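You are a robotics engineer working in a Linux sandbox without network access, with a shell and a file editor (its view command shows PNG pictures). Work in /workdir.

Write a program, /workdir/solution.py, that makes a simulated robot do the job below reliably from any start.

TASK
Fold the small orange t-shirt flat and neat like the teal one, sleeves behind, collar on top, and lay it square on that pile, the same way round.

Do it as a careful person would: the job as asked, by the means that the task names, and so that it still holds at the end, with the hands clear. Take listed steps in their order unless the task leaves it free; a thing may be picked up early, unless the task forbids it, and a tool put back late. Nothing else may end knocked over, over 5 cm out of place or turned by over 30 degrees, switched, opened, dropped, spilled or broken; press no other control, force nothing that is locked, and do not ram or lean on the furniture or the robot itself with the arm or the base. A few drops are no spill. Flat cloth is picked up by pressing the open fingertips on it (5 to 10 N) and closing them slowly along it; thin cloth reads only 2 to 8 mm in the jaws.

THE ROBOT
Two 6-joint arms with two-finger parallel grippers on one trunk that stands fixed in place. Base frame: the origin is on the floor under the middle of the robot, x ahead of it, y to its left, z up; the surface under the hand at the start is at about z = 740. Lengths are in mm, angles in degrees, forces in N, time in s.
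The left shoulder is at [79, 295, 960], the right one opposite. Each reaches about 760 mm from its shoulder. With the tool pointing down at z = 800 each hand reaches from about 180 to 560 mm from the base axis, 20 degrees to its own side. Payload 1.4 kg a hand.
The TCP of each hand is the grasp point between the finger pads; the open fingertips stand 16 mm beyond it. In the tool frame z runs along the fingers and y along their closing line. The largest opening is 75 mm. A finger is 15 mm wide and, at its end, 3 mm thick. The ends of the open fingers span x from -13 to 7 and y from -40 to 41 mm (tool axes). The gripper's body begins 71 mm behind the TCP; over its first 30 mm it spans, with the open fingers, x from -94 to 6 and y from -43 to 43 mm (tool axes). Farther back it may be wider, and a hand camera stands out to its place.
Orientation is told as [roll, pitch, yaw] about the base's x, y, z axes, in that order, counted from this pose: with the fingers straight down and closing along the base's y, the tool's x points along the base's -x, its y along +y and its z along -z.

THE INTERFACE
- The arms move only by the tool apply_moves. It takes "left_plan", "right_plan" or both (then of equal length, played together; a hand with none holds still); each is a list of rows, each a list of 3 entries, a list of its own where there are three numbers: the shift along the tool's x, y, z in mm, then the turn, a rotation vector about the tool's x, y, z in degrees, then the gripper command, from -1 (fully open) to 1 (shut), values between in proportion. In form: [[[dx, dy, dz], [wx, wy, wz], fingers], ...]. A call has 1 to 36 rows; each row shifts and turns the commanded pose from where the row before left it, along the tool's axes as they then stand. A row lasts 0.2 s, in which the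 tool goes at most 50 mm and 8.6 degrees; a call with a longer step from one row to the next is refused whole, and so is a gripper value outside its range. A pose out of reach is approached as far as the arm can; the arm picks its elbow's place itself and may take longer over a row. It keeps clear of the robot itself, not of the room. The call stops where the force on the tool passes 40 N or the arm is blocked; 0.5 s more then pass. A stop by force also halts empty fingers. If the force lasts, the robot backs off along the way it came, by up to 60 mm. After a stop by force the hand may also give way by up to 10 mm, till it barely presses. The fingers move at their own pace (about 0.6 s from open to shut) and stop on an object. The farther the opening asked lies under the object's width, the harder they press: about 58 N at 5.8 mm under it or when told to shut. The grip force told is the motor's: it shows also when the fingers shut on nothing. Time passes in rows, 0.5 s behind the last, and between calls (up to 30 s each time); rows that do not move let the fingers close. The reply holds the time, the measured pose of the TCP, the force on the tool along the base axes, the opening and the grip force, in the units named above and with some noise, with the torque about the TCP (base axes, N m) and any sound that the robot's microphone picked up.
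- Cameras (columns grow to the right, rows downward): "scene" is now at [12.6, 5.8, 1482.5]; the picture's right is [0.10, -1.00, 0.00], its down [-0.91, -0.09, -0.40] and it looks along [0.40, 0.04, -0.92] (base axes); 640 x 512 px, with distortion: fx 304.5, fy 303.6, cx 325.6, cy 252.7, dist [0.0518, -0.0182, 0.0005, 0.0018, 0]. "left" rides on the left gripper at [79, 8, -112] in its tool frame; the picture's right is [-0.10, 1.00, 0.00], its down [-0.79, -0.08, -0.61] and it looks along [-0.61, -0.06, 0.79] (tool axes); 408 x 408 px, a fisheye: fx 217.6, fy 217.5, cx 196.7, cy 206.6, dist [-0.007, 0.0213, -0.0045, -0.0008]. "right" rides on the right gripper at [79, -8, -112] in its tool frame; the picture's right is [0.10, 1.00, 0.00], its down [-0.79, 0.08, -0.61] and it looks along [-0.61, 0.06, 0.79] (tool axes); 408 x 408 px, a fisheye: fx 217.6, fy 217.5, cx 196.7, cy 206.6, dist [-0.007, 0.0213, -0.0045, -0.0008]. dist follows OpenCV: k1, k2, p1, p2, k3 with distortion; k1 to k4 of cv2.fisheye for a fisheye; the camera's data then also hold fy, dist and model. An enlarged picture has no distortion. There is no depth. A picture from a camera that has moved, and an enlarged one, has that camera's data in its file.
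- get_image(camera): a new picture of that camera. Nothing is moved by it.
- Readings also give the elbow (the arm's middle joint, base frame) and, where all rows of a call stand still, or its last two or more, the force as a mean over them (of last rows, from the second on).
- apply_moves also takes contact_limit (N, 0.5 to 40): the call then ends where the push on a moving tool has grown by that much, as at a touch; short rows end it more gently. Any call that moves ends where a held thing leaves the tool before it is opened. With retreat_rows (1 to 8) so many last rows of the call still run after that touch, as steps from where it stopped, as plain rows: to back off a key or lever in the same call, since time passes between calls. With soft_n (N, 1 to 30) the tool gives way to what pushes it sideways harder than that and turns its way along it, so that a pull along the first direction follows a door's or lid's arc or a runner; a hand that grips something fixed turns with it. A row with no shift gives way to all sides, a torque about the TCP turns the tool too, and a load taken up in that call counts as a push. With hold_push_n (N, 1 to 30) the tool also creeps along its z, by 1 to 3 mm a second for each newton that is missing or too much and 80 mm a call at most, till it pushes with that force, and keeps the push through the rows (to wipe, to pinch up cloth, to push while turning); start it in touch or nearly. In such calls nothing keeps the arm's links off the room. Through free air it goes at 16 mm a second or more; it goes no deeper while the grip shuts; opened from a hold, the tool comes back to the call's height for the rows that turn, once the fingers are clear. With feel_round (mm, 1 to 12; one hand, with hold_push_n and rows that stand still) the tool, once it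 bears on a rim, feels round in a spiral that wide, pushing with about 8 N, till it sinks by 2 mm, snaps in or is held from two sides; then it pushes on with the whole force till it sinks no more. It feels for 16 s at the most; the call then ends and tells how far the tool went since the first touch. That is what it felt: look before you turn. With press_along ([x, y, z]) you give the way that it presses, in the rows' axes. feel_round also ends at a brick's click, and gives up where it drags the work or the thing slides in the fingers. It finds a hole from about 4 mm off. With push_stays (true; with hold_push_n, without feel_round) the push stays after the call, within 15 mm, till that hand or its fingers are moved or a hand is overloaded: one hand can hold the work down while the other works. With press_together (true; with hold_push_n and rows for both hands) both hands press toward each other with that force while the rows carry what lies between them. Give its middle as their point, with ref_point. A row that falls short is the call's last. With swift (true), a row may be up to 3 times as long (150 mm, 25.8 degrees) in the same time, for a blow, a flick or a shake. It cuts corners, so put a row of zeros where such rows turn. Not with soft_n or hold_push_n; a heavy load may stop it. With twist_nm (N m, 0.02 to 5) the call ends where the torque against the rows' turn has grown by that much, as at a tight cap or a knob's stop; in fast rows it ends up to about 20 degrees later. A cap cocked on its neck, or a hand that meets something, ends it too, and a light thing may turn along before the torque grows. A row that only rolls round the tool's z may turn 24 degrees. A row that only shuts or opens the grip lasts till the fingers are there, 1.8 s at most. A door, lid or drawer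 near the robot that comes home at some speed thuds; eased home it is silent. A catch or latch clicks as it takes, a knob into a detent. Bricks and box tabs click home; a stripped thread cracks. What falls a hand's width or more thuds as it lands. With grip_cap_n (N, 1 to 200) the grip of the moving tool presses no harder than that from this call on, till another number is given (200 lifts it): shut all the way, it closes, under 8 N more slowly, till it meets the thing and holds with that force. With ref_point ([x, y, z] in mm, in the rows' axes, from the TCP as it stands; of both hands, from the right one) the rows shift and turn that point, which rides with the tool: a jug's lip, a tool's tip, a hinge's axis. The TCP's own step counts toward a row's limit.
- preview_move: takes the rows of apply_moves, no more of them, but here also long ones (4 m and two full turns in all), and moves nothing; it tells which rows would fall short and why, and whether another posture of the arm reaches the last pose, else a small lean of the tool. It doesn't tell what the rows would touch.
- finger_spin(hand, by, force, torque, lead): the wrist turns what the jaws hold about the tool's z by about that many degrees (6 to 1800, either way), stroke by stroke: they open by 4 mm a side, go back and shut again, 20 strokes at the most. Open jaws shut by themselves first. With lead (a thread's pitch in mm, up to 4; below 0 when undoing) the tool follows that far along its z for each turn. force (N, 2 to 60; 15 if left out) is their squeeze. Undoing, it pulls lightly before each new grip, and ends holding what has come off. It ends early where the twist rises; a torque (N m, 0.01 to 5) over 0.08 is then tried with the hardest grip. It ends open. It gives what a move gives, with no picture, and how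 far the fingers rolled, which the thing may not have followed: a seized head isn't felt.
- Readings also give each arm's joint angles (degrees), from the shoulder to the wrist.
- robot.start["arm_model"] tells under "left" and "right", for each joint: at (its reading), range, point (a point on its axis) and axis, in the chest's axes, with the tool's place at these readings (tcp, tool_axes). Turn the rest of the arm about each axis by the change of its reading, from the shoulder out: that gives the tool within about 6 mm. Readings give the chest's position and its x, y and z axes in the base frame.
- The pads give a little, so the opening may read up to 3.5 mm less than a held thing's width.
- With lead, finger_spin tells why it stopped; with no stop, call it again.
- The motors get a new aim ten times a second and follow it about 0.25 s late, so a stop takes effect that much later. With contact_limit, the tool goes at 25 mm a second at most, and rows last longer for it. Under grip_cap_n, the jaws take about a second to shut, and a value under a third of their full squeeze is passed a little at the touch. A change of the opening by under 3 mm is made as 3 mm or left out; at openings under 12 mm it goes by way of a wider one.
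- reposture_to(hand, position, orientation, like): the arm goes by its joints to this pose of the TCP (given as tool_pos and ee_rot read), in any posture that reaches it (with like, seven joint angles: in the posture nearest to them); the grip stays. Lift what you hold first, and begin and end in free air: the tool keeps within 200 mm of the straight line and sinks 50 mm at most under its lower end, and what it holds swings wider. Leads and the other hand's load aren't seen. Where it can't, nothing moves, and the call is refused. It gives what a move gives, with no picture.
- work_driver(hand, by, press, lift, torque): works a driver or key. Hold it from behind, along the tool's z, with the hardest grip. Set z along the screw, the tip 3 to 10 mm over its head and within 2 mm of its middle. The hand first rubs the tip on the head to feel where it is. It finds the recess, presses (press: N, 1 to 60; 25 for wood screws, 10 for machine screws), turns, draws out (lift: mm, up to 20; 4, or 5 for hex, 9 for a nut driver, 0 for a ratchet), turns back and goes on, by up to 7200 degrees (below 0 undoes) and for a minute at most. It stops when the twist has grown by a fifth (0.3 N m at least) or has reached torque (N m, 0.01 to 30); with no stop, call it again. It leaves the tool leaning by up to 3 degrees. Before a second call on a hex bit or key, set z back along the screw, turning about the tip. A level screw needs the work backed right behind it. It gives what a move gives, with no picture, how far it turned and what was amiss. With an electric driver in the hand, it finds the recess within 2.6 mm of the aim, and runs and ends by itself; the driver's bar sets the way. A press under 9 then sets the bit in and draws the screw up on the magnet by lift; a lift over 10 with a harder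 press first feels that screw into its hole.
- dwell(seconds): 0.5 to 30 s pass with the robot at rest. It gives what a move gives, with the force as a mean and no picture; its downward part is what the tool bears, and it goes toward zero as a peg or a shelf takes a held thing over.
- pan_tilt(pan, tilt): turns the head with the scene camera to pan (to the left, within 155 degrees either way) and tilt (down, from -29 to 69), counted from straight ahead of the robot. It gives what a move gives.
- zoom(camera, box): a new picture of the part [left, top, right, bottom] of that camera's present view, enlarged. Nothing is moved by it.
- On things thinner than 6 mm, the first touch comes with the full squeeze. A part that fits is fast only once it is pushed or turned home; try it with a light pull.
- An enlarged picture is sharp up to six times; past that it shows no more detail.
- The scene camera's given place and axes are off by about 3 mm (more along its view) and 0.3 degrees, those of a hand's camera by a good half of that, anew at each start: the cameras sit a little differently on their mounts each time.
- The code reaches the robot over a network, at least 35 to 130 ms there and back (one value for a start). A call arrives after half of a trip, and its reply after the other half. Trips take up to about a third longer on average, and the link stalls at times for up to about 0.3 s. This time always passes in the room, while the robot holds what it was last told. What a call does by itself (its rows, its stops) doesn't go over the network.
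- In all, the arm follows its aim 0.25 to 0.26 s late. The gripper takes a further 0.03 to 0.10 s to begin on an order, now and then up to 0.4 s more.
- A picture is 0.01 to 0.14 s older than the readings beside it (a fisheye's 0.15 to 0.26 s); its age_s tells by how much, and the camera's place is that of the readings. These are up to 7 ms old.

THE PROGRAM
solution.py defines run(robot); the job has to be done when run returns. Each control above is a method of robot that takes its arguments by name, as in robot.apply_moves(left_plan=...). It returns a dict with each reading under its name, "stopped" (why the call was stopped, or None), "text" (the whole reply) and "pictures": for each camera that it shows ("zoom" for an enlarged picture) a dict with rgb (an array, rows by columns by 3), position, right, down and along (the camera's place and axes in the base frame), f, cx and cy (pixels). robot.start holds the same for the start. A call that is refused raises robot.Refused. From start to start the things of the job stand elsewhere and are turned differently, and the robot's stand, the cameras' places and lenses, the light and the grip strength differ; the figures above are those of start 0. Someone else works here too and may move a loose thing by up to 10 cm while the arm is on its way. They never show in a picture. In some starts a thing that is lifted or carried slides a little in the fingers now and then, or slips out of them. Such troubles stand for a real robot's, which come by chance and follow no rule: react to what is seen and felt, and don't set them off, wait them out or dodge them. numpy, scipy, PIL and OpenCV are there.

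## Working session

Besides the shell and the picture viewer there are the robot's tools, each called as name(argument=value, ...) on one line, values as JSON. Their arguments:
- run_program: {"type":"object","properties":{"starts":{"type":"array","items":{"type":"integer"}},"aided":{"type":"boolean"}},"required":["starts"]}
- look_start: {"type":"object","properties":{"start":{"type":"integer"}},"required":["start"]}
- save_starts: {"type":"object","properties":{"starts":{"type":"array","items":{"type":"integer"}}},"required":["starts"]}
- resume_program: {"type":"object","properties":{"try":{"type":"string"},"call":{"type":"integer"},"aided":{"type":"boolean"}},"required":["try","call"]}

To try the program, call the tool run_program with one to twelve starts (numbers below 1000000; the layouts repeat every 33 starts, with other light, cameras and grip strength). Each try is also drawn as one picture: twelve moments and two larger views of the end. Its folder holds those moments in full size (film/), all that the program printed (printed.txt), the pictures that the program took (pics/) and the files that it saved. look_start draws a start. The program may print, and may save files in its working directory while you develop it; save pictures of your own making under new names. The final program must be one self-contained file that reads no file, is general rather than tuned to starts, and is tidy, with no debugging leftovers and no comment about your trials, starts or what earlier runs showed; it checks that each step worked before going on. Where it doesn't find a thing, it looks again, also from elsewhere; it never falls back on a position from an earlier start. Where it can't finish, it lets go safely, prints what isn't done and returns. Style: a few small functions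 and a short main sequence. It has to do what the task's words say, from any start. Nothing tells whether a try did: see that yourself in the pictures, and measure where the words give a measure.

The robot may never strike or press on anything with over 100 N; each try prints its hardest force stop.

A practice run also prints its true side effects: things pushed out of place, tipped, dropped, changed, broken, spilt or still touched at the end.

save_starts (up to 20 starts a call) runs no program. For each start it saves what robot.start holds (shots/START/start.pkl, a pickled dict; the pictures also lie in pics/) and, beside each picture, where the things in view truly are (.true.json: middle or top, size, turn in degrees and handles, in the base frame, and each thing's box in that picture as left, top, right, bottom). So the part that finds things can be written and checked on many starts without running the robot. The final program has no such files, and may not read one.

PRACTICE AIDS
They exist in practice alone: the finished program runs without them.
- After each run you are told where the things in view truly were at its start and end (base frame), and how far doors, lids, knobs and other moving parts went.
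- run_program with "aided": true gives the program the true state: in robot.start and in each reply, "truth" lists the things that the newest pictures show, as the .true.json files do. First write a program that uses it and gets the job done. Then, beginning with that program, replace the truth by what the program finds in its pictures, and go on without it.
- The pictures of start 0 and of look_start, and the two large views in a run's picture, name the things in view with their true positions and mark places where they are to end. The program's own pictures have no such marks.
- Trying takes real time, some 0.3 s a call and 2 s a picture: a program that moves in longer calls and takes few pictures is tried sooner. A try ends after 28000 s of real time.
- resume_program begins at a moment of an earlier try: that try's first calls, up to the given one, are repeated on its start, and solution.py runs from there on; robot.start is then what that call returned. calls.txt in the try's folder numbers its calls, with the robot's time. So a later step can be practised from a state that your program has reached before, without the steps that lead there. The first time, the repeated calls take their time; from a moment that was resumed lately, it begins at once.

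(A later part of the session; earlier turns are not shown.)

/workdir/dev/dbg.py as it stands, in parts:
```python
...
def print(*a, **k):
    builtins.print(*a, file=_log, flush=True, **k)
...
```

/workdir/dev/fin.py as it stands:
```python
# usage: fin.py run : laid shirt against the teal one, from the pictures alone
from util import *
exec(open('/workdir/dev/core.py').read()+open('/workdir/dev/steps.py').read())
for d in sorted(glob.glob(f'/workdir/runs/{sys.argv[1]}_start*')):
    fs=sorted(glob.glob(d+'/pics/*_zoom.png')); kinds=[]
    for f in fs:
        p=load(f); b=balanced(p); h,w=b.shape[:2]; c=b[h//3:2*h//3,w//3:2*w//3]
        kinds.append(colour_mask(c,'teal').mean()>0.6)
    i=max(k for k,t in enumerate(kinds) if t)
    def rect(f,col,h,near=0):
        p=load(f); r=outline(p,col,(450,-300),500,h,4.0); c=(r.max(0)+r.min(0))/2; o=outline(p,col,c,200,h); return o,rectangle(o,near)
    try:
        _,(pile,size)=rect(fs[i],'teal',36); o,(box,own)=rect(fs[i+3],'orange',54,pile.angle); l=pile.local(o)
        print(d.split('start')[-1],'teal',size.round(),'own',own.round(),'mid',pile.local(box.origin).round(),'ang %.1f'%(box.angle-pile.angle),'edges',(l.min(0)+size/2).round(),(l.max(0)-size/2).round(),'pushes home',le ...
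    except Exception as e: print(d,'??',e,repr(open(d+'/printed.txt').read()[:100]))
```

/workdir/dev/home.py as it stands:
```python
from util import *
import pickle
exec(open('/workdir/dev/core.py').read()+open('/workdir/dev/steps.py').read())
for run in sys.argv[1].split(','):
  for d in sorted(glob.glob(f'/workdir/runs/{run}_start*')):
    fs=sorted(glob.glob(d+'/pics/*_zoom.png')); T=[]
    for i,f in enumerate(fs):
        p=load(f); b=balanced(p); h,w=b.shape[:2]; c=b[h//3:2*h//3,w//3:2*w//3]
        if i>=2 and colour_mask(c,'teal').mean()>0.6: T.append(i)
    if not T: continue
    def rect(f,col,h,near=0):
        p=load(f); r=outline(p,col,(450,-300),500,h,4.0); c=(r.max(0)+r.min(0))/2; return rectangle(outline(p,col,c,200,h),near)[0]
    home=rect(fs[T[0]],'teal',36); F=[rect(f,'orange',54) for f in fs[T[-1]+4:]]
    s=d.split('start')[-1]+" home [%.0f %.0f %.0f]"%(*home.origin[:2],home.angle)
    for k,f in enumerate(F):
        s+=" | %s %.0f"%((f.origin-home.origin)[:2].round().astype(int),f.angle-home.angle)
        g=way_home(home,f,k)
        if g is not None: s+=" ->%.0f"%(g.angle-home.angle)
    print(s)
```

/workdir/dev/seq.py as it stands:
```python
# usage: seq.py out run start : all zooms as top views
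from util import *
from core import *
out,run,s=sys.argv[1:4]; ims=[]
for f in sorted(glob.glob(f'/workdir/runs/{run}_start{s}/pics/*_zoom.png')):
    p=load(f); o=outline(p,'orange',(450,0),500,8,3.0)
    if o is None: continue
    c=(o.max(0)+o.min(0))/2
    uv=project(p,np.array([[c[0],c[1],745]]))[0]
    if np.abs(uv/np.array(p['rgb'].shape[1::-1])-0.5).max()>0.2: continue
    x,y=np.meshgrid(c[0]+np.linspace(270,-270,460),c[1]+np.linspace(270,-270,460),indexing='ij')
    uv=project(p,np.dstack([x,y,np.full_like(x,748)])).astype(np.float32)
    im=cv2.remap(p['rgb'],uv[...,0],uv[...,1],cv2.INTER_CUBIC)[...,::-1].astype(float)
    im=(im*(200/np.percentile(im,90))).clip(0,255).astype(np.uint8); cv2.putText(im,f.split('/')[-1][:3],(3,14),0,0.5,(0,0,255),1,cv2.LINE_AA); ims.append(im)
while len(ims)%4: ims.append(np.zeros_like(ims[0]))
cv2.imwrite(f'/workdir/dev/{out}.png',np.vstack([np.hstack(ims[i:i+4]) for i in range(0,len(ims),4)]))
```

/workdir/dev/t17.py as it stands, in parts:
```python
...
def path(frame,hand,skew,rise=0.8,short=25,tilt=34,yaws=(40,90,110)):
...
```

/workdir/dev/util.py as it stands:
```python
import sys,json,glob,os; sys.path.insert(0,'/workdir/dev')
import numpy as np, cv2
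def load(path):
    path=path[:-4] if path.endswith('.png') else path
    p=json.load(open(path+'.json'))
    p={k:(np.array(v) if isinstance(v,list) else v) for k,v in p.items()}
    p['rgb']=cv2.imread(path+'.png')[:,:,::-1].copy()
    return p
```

run_program(starts=[1124,1125,1126,1127,1128,1129,1130,1131,1132])

```text
start 1124: the program ran to its end; ended at 304 s after 227 calls; force stops 0; side effects: none; picture: runs/087_start1124/film.png
truly, at the start (base frame, mm): small orange t-shirt middle [428.0, 81.0, 742.0], its own corners (two of the hem, then the upper outer ends) [[642.0, 269.0, 742.0], [675.0, -62.0, 742.0], [338.0, -181.0, 743.0], [289.0, 321.0, 743.0]], the middle of its top edge [226.0, 62.0, 742.0], 100% lying open; folded teal t-shirt middle [430.0, -476.0, 771.0], turned 121.0 degrees; folded yellow t-shirt middle [418.0, -471.0, 750.0], turned 119.0 degrees
truly, at the end (base frame, mm): small orange t-shirt middle [414.0, -475.0, 795.0], its own corners (two of the hem, then the upper outer ends) [[323.0, -513.0, 791.0], [313.0, -467.0, 796.0], [401.0, -541.0, 804.0], [439.0, -459.0, 786.0]], the middle of its top edge [305.0, -493.0, 789.0], 25% lying open; folded teal t-shirt middle [401.0, -481.0, 771.0], turned 105.0 degrees; folded yellow t-shirt middle [387.0, -486.0, 750.0], turned 105.0 degrees

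start 1125: the program ran to its end; ended at 313 s after 223 calls; force stops 0; side effects: none; picture: runs/087_start1125/film.png
truly, at the start (base frame, mm): small orange t-shirt middle [489.0, 5.0, 742.0], its own corners (two of the hem, then the upper outer ends) [[718.0, 174.0, 742.0], [723.0, -159.0, 742.0], [377.0, -249.0, 743.0], [371.0, 255.0, 743.0]], the middle of its top edge [286.0, 2.0, 742.0], 100% lying open; folded teal t-shirt middle [383.0, -424.0, 771.0], turned 115.0 degrees; folded yellow t-shirt middle [370.0, -419.0, 750.0], turned 113.0 degrees
truly, at the end (base frame, mm): small orange t-shirt middle [411.0, -406.0, 795.0], its own corners (two of the hem, then the upper outer ends) [[327.0, -458.0, 796.0], [304.0, -436.0, 797.0], [415.0, -460.0, 795.0], [425.0, -384.0, 788.0]], the middle of its top edge [312.0, -452.0, 796.0], 26% lying open; folded yellow t-shirt middle [399.0, -411.0, 750.0], turned 116.0 degrees; folded teal t-shirt middle [417.0, -407.0, 771.0], turned 116.0 degrees

start 1126: the program ran to its end; ended at 270 s after 215 calls; force stops 0; side effects: none; picture: runs/087_start1126/film.png
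truly, at the start (base frame, mm): small orange t-shirt middle [452.0, 44.0, 742.0], its own corners (two of the hem, then the upper outer ends) [[659.0, 240.0, 742.0], [704.0, -90.0, 742.0], [372.0, -221.0, 743.0], [304.0, 279.0, 743.0]], the middle of its top edge [251.0, 17.0, 742.0], 100% lying open; folded teal t-shirt middle [392.0, -375.0, 771.0], turned 91.0 degrees; folded yellow t-shirt middle [381.0, -368.0, 750.0], turned 89.0 degrees
truly, at the end (base frame, mm): small orange t-shirt middle [396.0, -377.0, 795.0], its own corners (two of the hem, then the upper outer ends) [[304.0, -420.0, 791.0], [286.0, -365.0, 793.0], [398.0, -363.0, 796.0], [419.0, -408.0, 801.0]], the middle of its top edge [288.0, -371.0, 794.0], 27% lying open; folded teal t-shirt middle [387.0, -380.0, 771.0], turned 94.0 degrees; folded yellow t-shirt middle [373.0, -381.0, 750.0], turned 94.0 degrees
Not done: the shirt is on the pile, but its size or an edge is 27 mm off

start 1127: the program ran to its end; ended at 381 s after 298 calls; force stops 0; side effects: none; picture: runs/087_start1127/film.png
truly, at the start (base frame, mm): small orange t-shirt middle [420.0, -47.0, 742.0], its own corners (two of the hem, then the upper outer ends) [[676.0, 78.0, 742.0], [620.0, -250.0, 742.0], [265.0, -277.0, 743.0], [349.0, 221.0, 743.0]], the middle of its top edge [220.0, -13.0, 742.0], 100% lying open; folded teal t-shirt middle [420.0, -565.0, 771.0], turned 110.0 degrees; folded yellow t-shirt middle [407.0, -564.0, 750.0], turned 107.0 degrees
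truly, at the end (base frame, mm): small orange t-shirt middle [394.0, -570.0, 796.0], its own corners (two of the hem, then the upper outer ends) [[293.0, -585.0, 794.0], [287.0, -556.0, 797.0], [383.0, -628.0, 803.0], [421.0, -577.0, 790.0]], the middle of its top edge [288.0, -577.0, 797.0], 25% lying open; folded teal t-shirt middle [389.0, -568.0, 771.0], turned 95.0 degrees; folded yellow t-shirt middle [371.0, -573.0, 750.0], turned 96.0 degrees

start 1128: the program ran to its end; ended at 260 s after 193 calls; force stops 0; side effects: none; picture: runs/087_start1128/film.png
truly, at the start (base frame, mm): small orange t-shirt middle [498.0, 158.0, 742.0], its own corners (two of the hem, then the upper outer ends) [[737.0, 314.0, 742.0], [722.0, -18.0, 742.0], [372.0, -89.0, 743.0], [394.0, 415.0, 743.0]], the middle of its top edge [295.0, 167.0, 742.0], 100% lying open; folded teal t-shirt middle [442.0, -287.0, 771.0], turned 61.0 degrees; folded yellow t-shirt middle [438.0, -280.0, 750.0], turned 58.0 degrees
truly, at the end (base frame, mm): small orange t-shirt middle [441.0, -296.0, 795.0], its own corners (two of the hem, then the upper outer ends) [[340.0, -270.0, 797.0], [349.0, -253.0, 796.0], [396.0, -342.0, 795.0], [455.0, -280.0, 790.0]], the middle of its top edge [340.0, -257.0, 799.0], 24% lying open

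start 1129: the program ran to its end; ended at 250 s after 188 calls; force stops 0; side effects: none; picture: runs/087_start1129/film.png
truly, at the start (base frame, mm): small orange t-shirt middle [429.0, -1.0, 742.0], its own corners (two of the hem, then the upper outer ends) [[668.0, 154.0, 742.0], [652.0, -178.0, 742.0], [302.0, -247.0, 743.0], [326.0, 257.0, 743.0]], the middle of its top edge [226.0, 9.0, 742.0], 100% lying open; folded teal t-shirt middle [415.0, -405.0, 771.0], turned 100.0 degrees; folded yellow t-shirt middle [401.0, -406.0, 750.0], turned 98.0 degrees
truly, at the end (base frame, mm): small orange t-shirt middle [417.0, -408.0, 796.0], its own corners (two of the hem, then the upper outer ends) [[324.0, -453.0, 796.0], [309.0, -424.0, 793.0], [415.0, -457.0, 812.0], [472.0, -406.0, 796.0]], the middle of its top edge [311.0, -421.0, 795.0], 26% lying open; folded teal t-shirt middle [415.0, -408.0, 771.0], turned 104.0 degrees; folded yellow t-shirt middle [398.0, -414.0, 750.0], turned 103.0 degrees

start 1130: the program ran to its end; ended at 270 s after 199 calls; force stops 0; side effects: none; picture: runs/087_start1130/film.png
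truly, at the start (base frame, mm): small orange t-shirt middle [501.0, 36.0, 742.0], its own corners (two of the hem, then the upper outer ends) [[752.0, 170.0, 742.0], [709.0, -160.0, 742.0], [354.0, -200.0, 743.0], [420.0, 301.0, 743.0]], the middle of its top edge [300.0, 62.0, 742.0], 100% lying open; folded teal t-shirt middle [410.0, -393.0, 771.0], turned 109.0 degrees; folded yellow t-shirt middle [397.0, -392.0, 750.0], turned 106.0 degrees
truly, at the end (base frame, mm): small orange t-shirt middle [416.0, -390.0, 795.0], its own corners (two of the hem, then the upper outer ends) [[324.0, -444.0, 795.0], [320.0, -407.0, 795.0], [402.0, -461.0, 804.0], [469.0, -375.0, 789.0]], the middle of its top edge [317.0, -434.0, 798.0], 24% lying open; folded teal t-shirt middle [407.0, -394.0, 771.0], turned 110.0 degrees; folded yellow t-shirt middle [394.0, -395.0, 750.0], turned 109.0 degrees

start 1131: the program ran to its end; ended at 262 s after 200 calls; force stops 0; side effects: none; picture: runs/087_start1131/film.png
truly, at the start (base frame, mm): small orange t-shirt middle [456.0, 116.0, 742.0], its own corners (two of the hem, then the upper outer ends) [[723.0, 218.0, 742.0], [637.0, -104.0, 742.0], [280.0, -98.0, 743.0], [410.0, 390.0, 743.0]], the middle of its top edge [260.0, 169.0, 742.0], 100% lying open; folded teal t-shirt middle [367.0, -294.0, 771.0], turned 84.0 degrees; folded yellow t-shirt middle [357.0, -279.0, 750.0], turned 81.0 degrees
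truly, at the end (base frame, mm): small orange t-shirt middle [379.0, -306.0, 795.0], its own corners (two of the hem, then the upper outer ends) [[276.0, -323.0, 795.0], [272.0, -300.0, 796.0], [358.0, -363.0, 797.0], [420.0, -326.0, 790.0]], the middle of its top edge [271.0, -294.0, 798.0], 25% lying open; folded teal t-shirt middle [372.0, -302.0, 771.0], turned 92.0 degrees; folded yellow t-shirt middle [359.0, -301.0, 750.0], turned 90.0 degrees

start 1132: the program ran to its end; ended at 296 s after 228 calls; force stops 0; side effects: none; picture: runs/087_start1132/film.png
truly, at the start (base frame, mm): small orange t-shirt middle [464.0, -58.0, 742.0], its own corners (two of the hem, then the upper outer ends) [[702.0, 99.0, 742.0], [689.0, -233.0, 742.0], [339.0, -306.0, 743.0], [359.0, 199.0, 743.0]], the middle of its top edge [261.0, -50.0, 742.0], 100% lying open; folded teal t-shirt middle [470.0, -477.0, 771.0], turned 103.0 degrees; folded yellow t-shirt middle [456.0, -478.0, 750.0], turned 100.0 degrees
truly, at the end (base frame, mm): small orange t-shirt middle [480.0, -469.0, 797.0], its own corners (two of the hem, then the upper outer ends) [[391.0, -511.0, 792.0], [383.0, -456.0, 793.0], [483.0, -533.0, 800.0], [512.0, -450.0, 793.0]], the middle of its top edge [373.0, -497.0, 785.0], 24% lying open; folded teal t-shirt middle [476.0, -472.0, 771.0], turned 105.0 degrees; folded yellow t-shirt middle [461.0, -477.0, 750.0], turned 105.0 degrees
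```

```bash
cd /workdir/dev; python3 fin.py 087; python3 end.py o1 087 1124,1125,1126,1127,1128,1129,1130,1131,1132 400; python3 home.py 087; python3 pushes2.py 087; python3 seq.py o2 087 1126; cd ../runs; python3 - <<'E'
import glob,os,re
for d in sorted(glob.glob('087_*')):
    fs=sorted(os.path.basename(f)[:-4] for f in glob.glob(d+'/pics/*.png'))
    s=''.join({'scene':'s','zoom':'Z','left':'h','right':'h'}[f[4:]] for f in fs if not f.startswith('000'))
    s=re.sub('h+','P',s).replace('sZ','L')
    print(d[-4:],s,'pinch phases',s.count('P'))
E
```

```text
1124 teal [221. 184.] own [234. 190.] mid [7. 5.] ang 0.7 edges [1. 1.] [13.  6.] pushes home 2 ''
1125 teal [221. 188.] own [225. 195.] mid [-1. -0.] ang 1.4 edges [-2. -2.] [2. 2.] pushes home 1 ''
1126 teal [219. 185.] own [230. 212.] mid [4. 4.] ang -1.9 edges [ -3. -13.] [ 7. 13.] pushes home 1 'Not done: the shirt is on the pile, but its size or an edge is 27 mm off\n'
1127 teal [220. 183.] own [223. 187.] mid [ 8. -1.] ang 0.9 edges [ 5. -3.] [9. 1.] pushes home 3 ''
1128 teal [220. 184.] own [224. 172.] mid [13.  3.] ang -1.8 edges [11.  9.] [15. -2.] pushes home 1 ''
1129 teal [220. 187.] own [221. 185.] mid [1. 0.] ang 1.9 edges [-0. -0.] [ 4. -3.] pushes home 1 ''
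1130 teal [221. 188.] own [224. 182.] mid [4. 1.] ang 1.7 edges [1. 2.] [ 4. -3.] pushes home 1 ''
1131 teal [221. 184.] own [226. 179.] mid [1. 1.] ang -0.1 edges [-1.  2.] [ 4. -3.] pushes home 1 ''
1132 teal [219. 186.] own [230. 176.] mid [-5.  4.] ang 5.6 edges [-7.  1.] [ 3. -4.] pushes home 1 ''
1124 home [431 -477 30] | [-19 194] -41 ->-13 | [-26  -7] -17 ->-13 | [-27  -2] -16
1125 home [386 -425 24] | [ -3 108] -10 ->-2 | [22 10] 3
1126 home [391 -376 1] | [ 4 87] -3 ->-1 | [-2 -2] 1
1127 home [423 -564 19] | [-16 287] -30 ->-12 | [-30 -13] -13 ->-12 | [-30 -12] -13 ->-12 | [-29  -9] -15
1128 home [434 -288 -28] | [34 63] 20 ->4 | [-3 -8] 8
1129 home [416 -405 10] | [-15 101] -1 ->-0 | [-4 -7] 6
1130 home [409 -395 18] | [-19  85] -10 ->-2 | [-1 -1] 4
1131 home [366 -295 -7] | [15 69] 5 ->1 | [  6 -10] 8
1132 home [471 -476 12] | [-43 183] 3 ->1 | [1 4] 8
1124 [431 -477 31 sp-107] (390 -310 4) [402 -324 -4 sp-12] (400 -290 0) [404 -286 -11 sp1] ok | ymin -93 | under False off 13
1125 [386 -424 24 sp-88] (390 -310 4) [366 -294 0 sp1] ok [367 -226 1 sp1] ok [384 -316 13 sp-1] ok | ymin -110 | under False off 3
1126 [391 -376 1 sp-38] (390 -300 0) [391 -292 -1 sp26] ok | ymin -89 | under False off 14
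1127 [423 -564 19 sp-178] (390 -290 -4) [396 -303 -9 sp-2] ok [396 -303 -8 sp-1] ok [400 -276 -13 sp9] ok [400 -276 -12 sp9] ok [400 -276 -12 sp9] ok | ymin -86 | under False off 9
1128 [434 -288 -28 sp-52] (450 -230 -4) NEW(460 -220 -8) [455 -227 -6 sp18] ok | ymin -75 | under False off 15
1129 [416 -405 10 sp-56] (400 -310 8) [399 -304 7 sp28] ok | ymin -90 | under False off 4
1130 [408 -395 18 sp-51] (390 -310 8) [386 -310 7 sp21] ok | ymin -95 | under False off 4
1131 [366 -295 -7 sp1] ok [380 -226 -2 sp15] ok | ymin -77 | under False off 4
1132 [471 -476 12 sp-143] (430 -290 12) [434 -296 9 sp16] ok | ymin -84 | under False off 7
1124 LLsLsPLsLsPLsLsPLLLLsLsLLsPLLLsLsL pinch phases 4
1125 LLsLsPLsLsPLsLsPLLLLsLsLsLLsPLLLsL pinch phases 4
1126 LLsLsLsPLsLsPLsLsPLLLLsLLsPLLLsL pinch phases 4
1127 LLsLsPLsLsPLsLsPLLLLsLLsPLLsLLsPLLLsPLLLsPLLLsLsLsL pinch phases 7
1128 LLsLsPLsLsPLsLsPLLLLsLLsPLLLsL pinch phases 4
1129 LLsLsPLsLsPLsLsPLLLLsLLsPLLLsL pinch phases 4
1130 LLsLsPLsLsPLsLsPLLLLsLLsPLLLsL pinch phases 4
1131 LLsLsPLsLsPLsLsPLLLLsLLsPLLLsL pinch phases 4
1132 LLsLsPLsLsPLsLsPLLLLsLLsPLLLsL pinch phases 4
```

View /workdir/dev/o1.png

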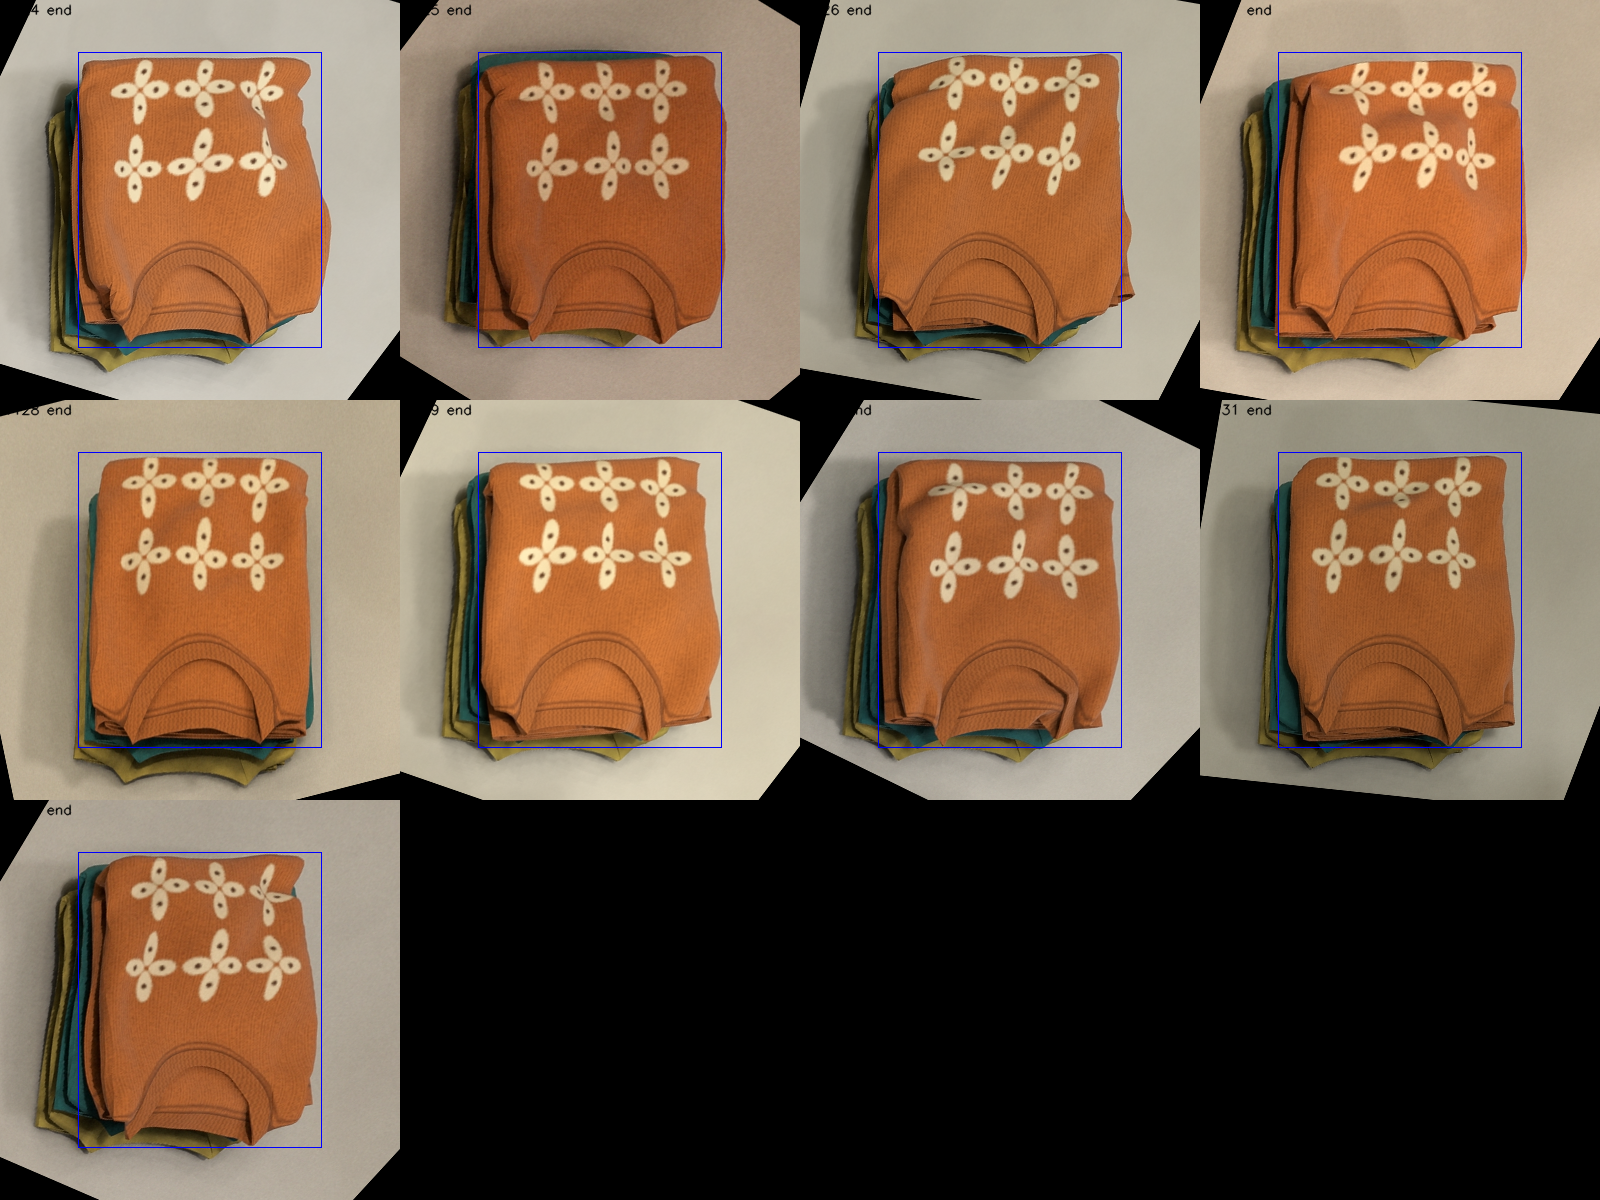

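View /workdir/dev/o2.png

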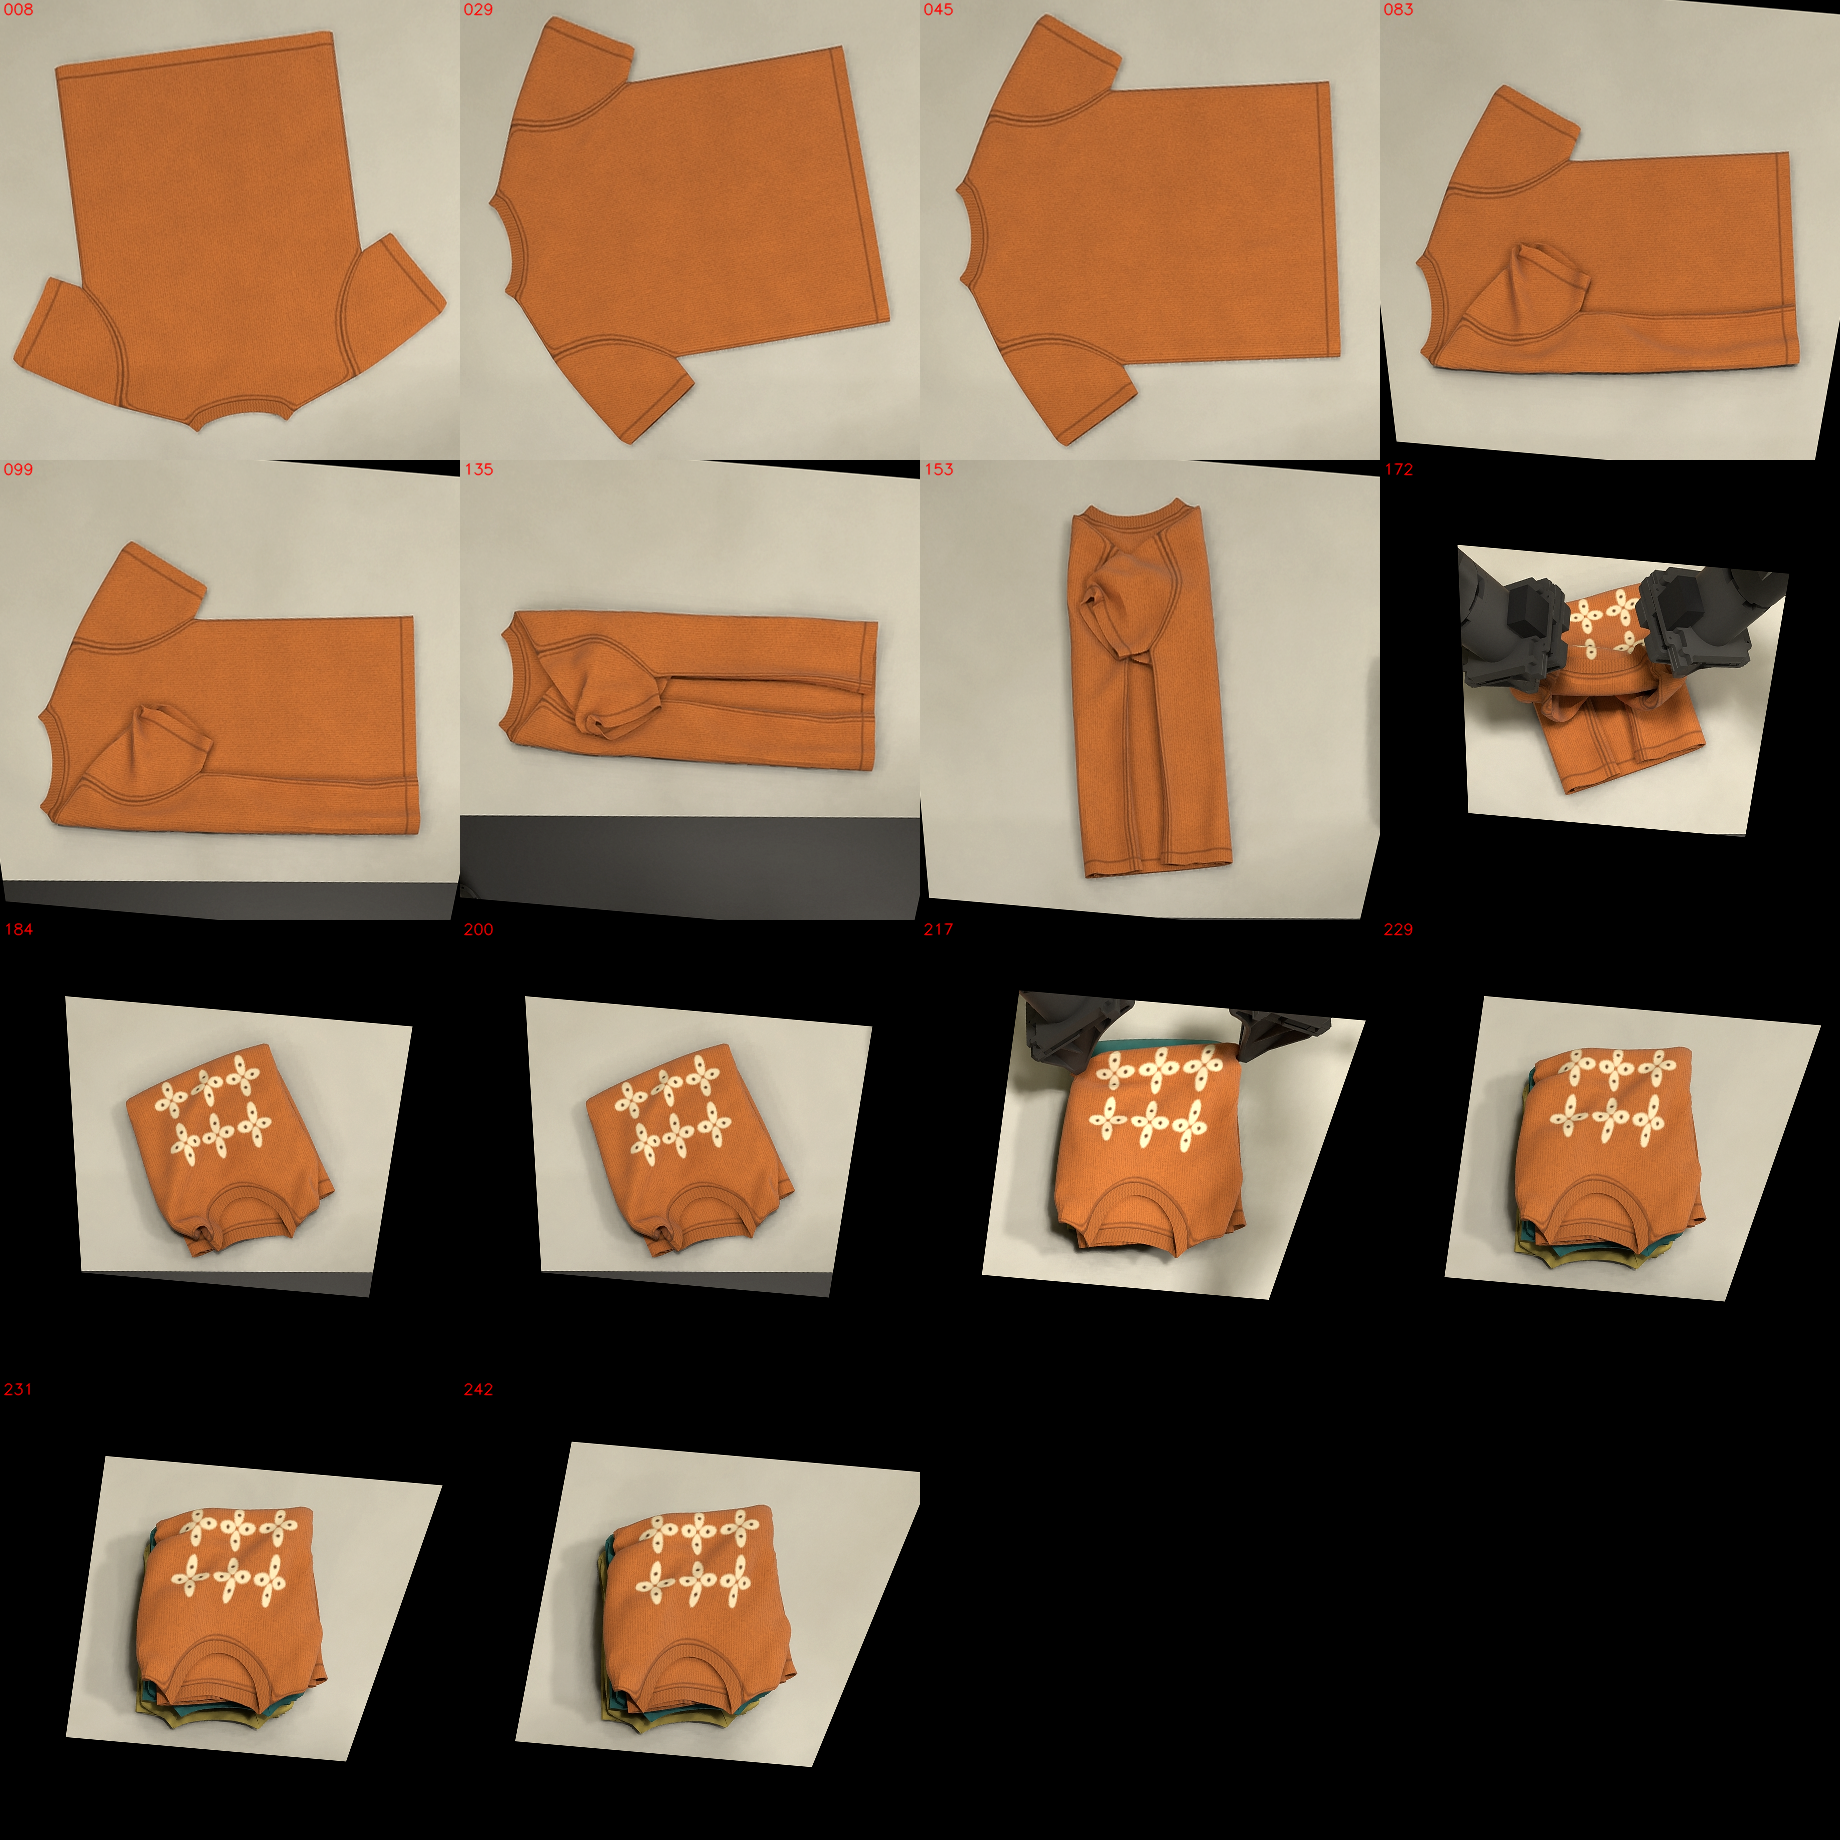

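```bash
cd /workdir/dev; python3 seq.py o2 087 1127; sed -n '160,275p' ../runs/087_start1127/calls.txt | awk '{printf "%s:%s:%s  ", $1,$2,substr($4,1,5)}'; echo; cd ..; cmp solution.py dev/final_085.py && echo unchanged; grep -nE "open\(|pickle|truth|import os|print\(" solution.py
```

```text
160:209.0:apply  161:209.8:apply  162:209.9:get_i  163:210.1:get_i  164:215.9:apply  165:217.4:apply  166:219.4:apply  167:224.0:apply  168:224.1:get_i  169:224.3:zoom  170:224.4:get_i  171:224.6:zoom  172:227.2:apply  173:227.3:get_i  174:228.4:apply  175:230.2:apply  176:231.7:apply  177:233.5:apply  178:234.7:apply  179:236.3:apply  180:238.9:apply  181:239.0:get_i  182:239.2:zoom  183:239.3:get_i  184:239.5:zoom  185:244.2:apply  186:244.3:get_i  187:245.5:apply  188:246.3:apply  189:247.7:apply  190:248.5:apply  191:248.7:get_i  192:248.8:get_i  193:249.6:apply  194:250.4:apply  195:251.6:apply  196:252.5:apply  197:252.6:get_i  198:254.8:apply  199:255.8:apply  200:257.9:apply  201:262.5:apply  202:262.6:get_i  203:262.7:zoom  204:262.9:get_i  205:263.1:zoom  206:263.2:get_i  207:263.4:zoom  208:268.1:apply  209:268.2:get_i  210:269.3:apply  211:270.1:apply  212:271.6:apply  213:272.4:apply  214:272.5:get_i  215:272.6:get_i  216:273.4:apply  217:274.3:apply  218:275.5:apply  219:276.3:apply  220:276.4:get_i  221:278.6:apply  222:279.7:apply  223:281.7:apply  224:286.3:apply  225:286.4:get_i  226:286.6:zoom  227:286.7:get_i  228:286.9:zoom  229:287.0:get_i  230:287.2:zoom  231:292.0:apply  232:292.1:get_i  233:293.2:apply  234:294.1:apply  235:295.5:apply  236:296.3:apply  237:296.4:get_i  238:296.5:get_i  239:297.4:apply  240:298.2:apply  241:299.6:apply  242:300.4:apply  243:300.6:get_i  244:300.7:get_i  245:303.4:apply  246:306.2:apply  247:307.0:apply  248:309.2:apply  249:312.7:apply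  250:315.8:apply  251:315.9:get_i  252:316.1:zoom  253:317.7:apply  254:318.5:apply  255:319.5:apply  256:320.9:apply  257:321.8:apply  258:323.0:apply  259:324.4:apply  260:325.6:apply  261:330.4:apply  262:330.6:get_i  263:330.7:zoom  264:330.9:get_i  265:331.1:zoom  266:335.9:apply  267:336.0:get_i  268:337.1:apply  269:338.9:apply  270:340.3:apply  271:344.5:apply  272:345.8:apply  273:347.4:apply  274:352.0:apply  275:352.1:get_i  
unchanged
778:        print(f"Not done: the shirt is on the pile, but its size or an edge is {off:.0f} mm off")
806:        print("Not done:", trouble)
```

View /workdir/dev/o2.png

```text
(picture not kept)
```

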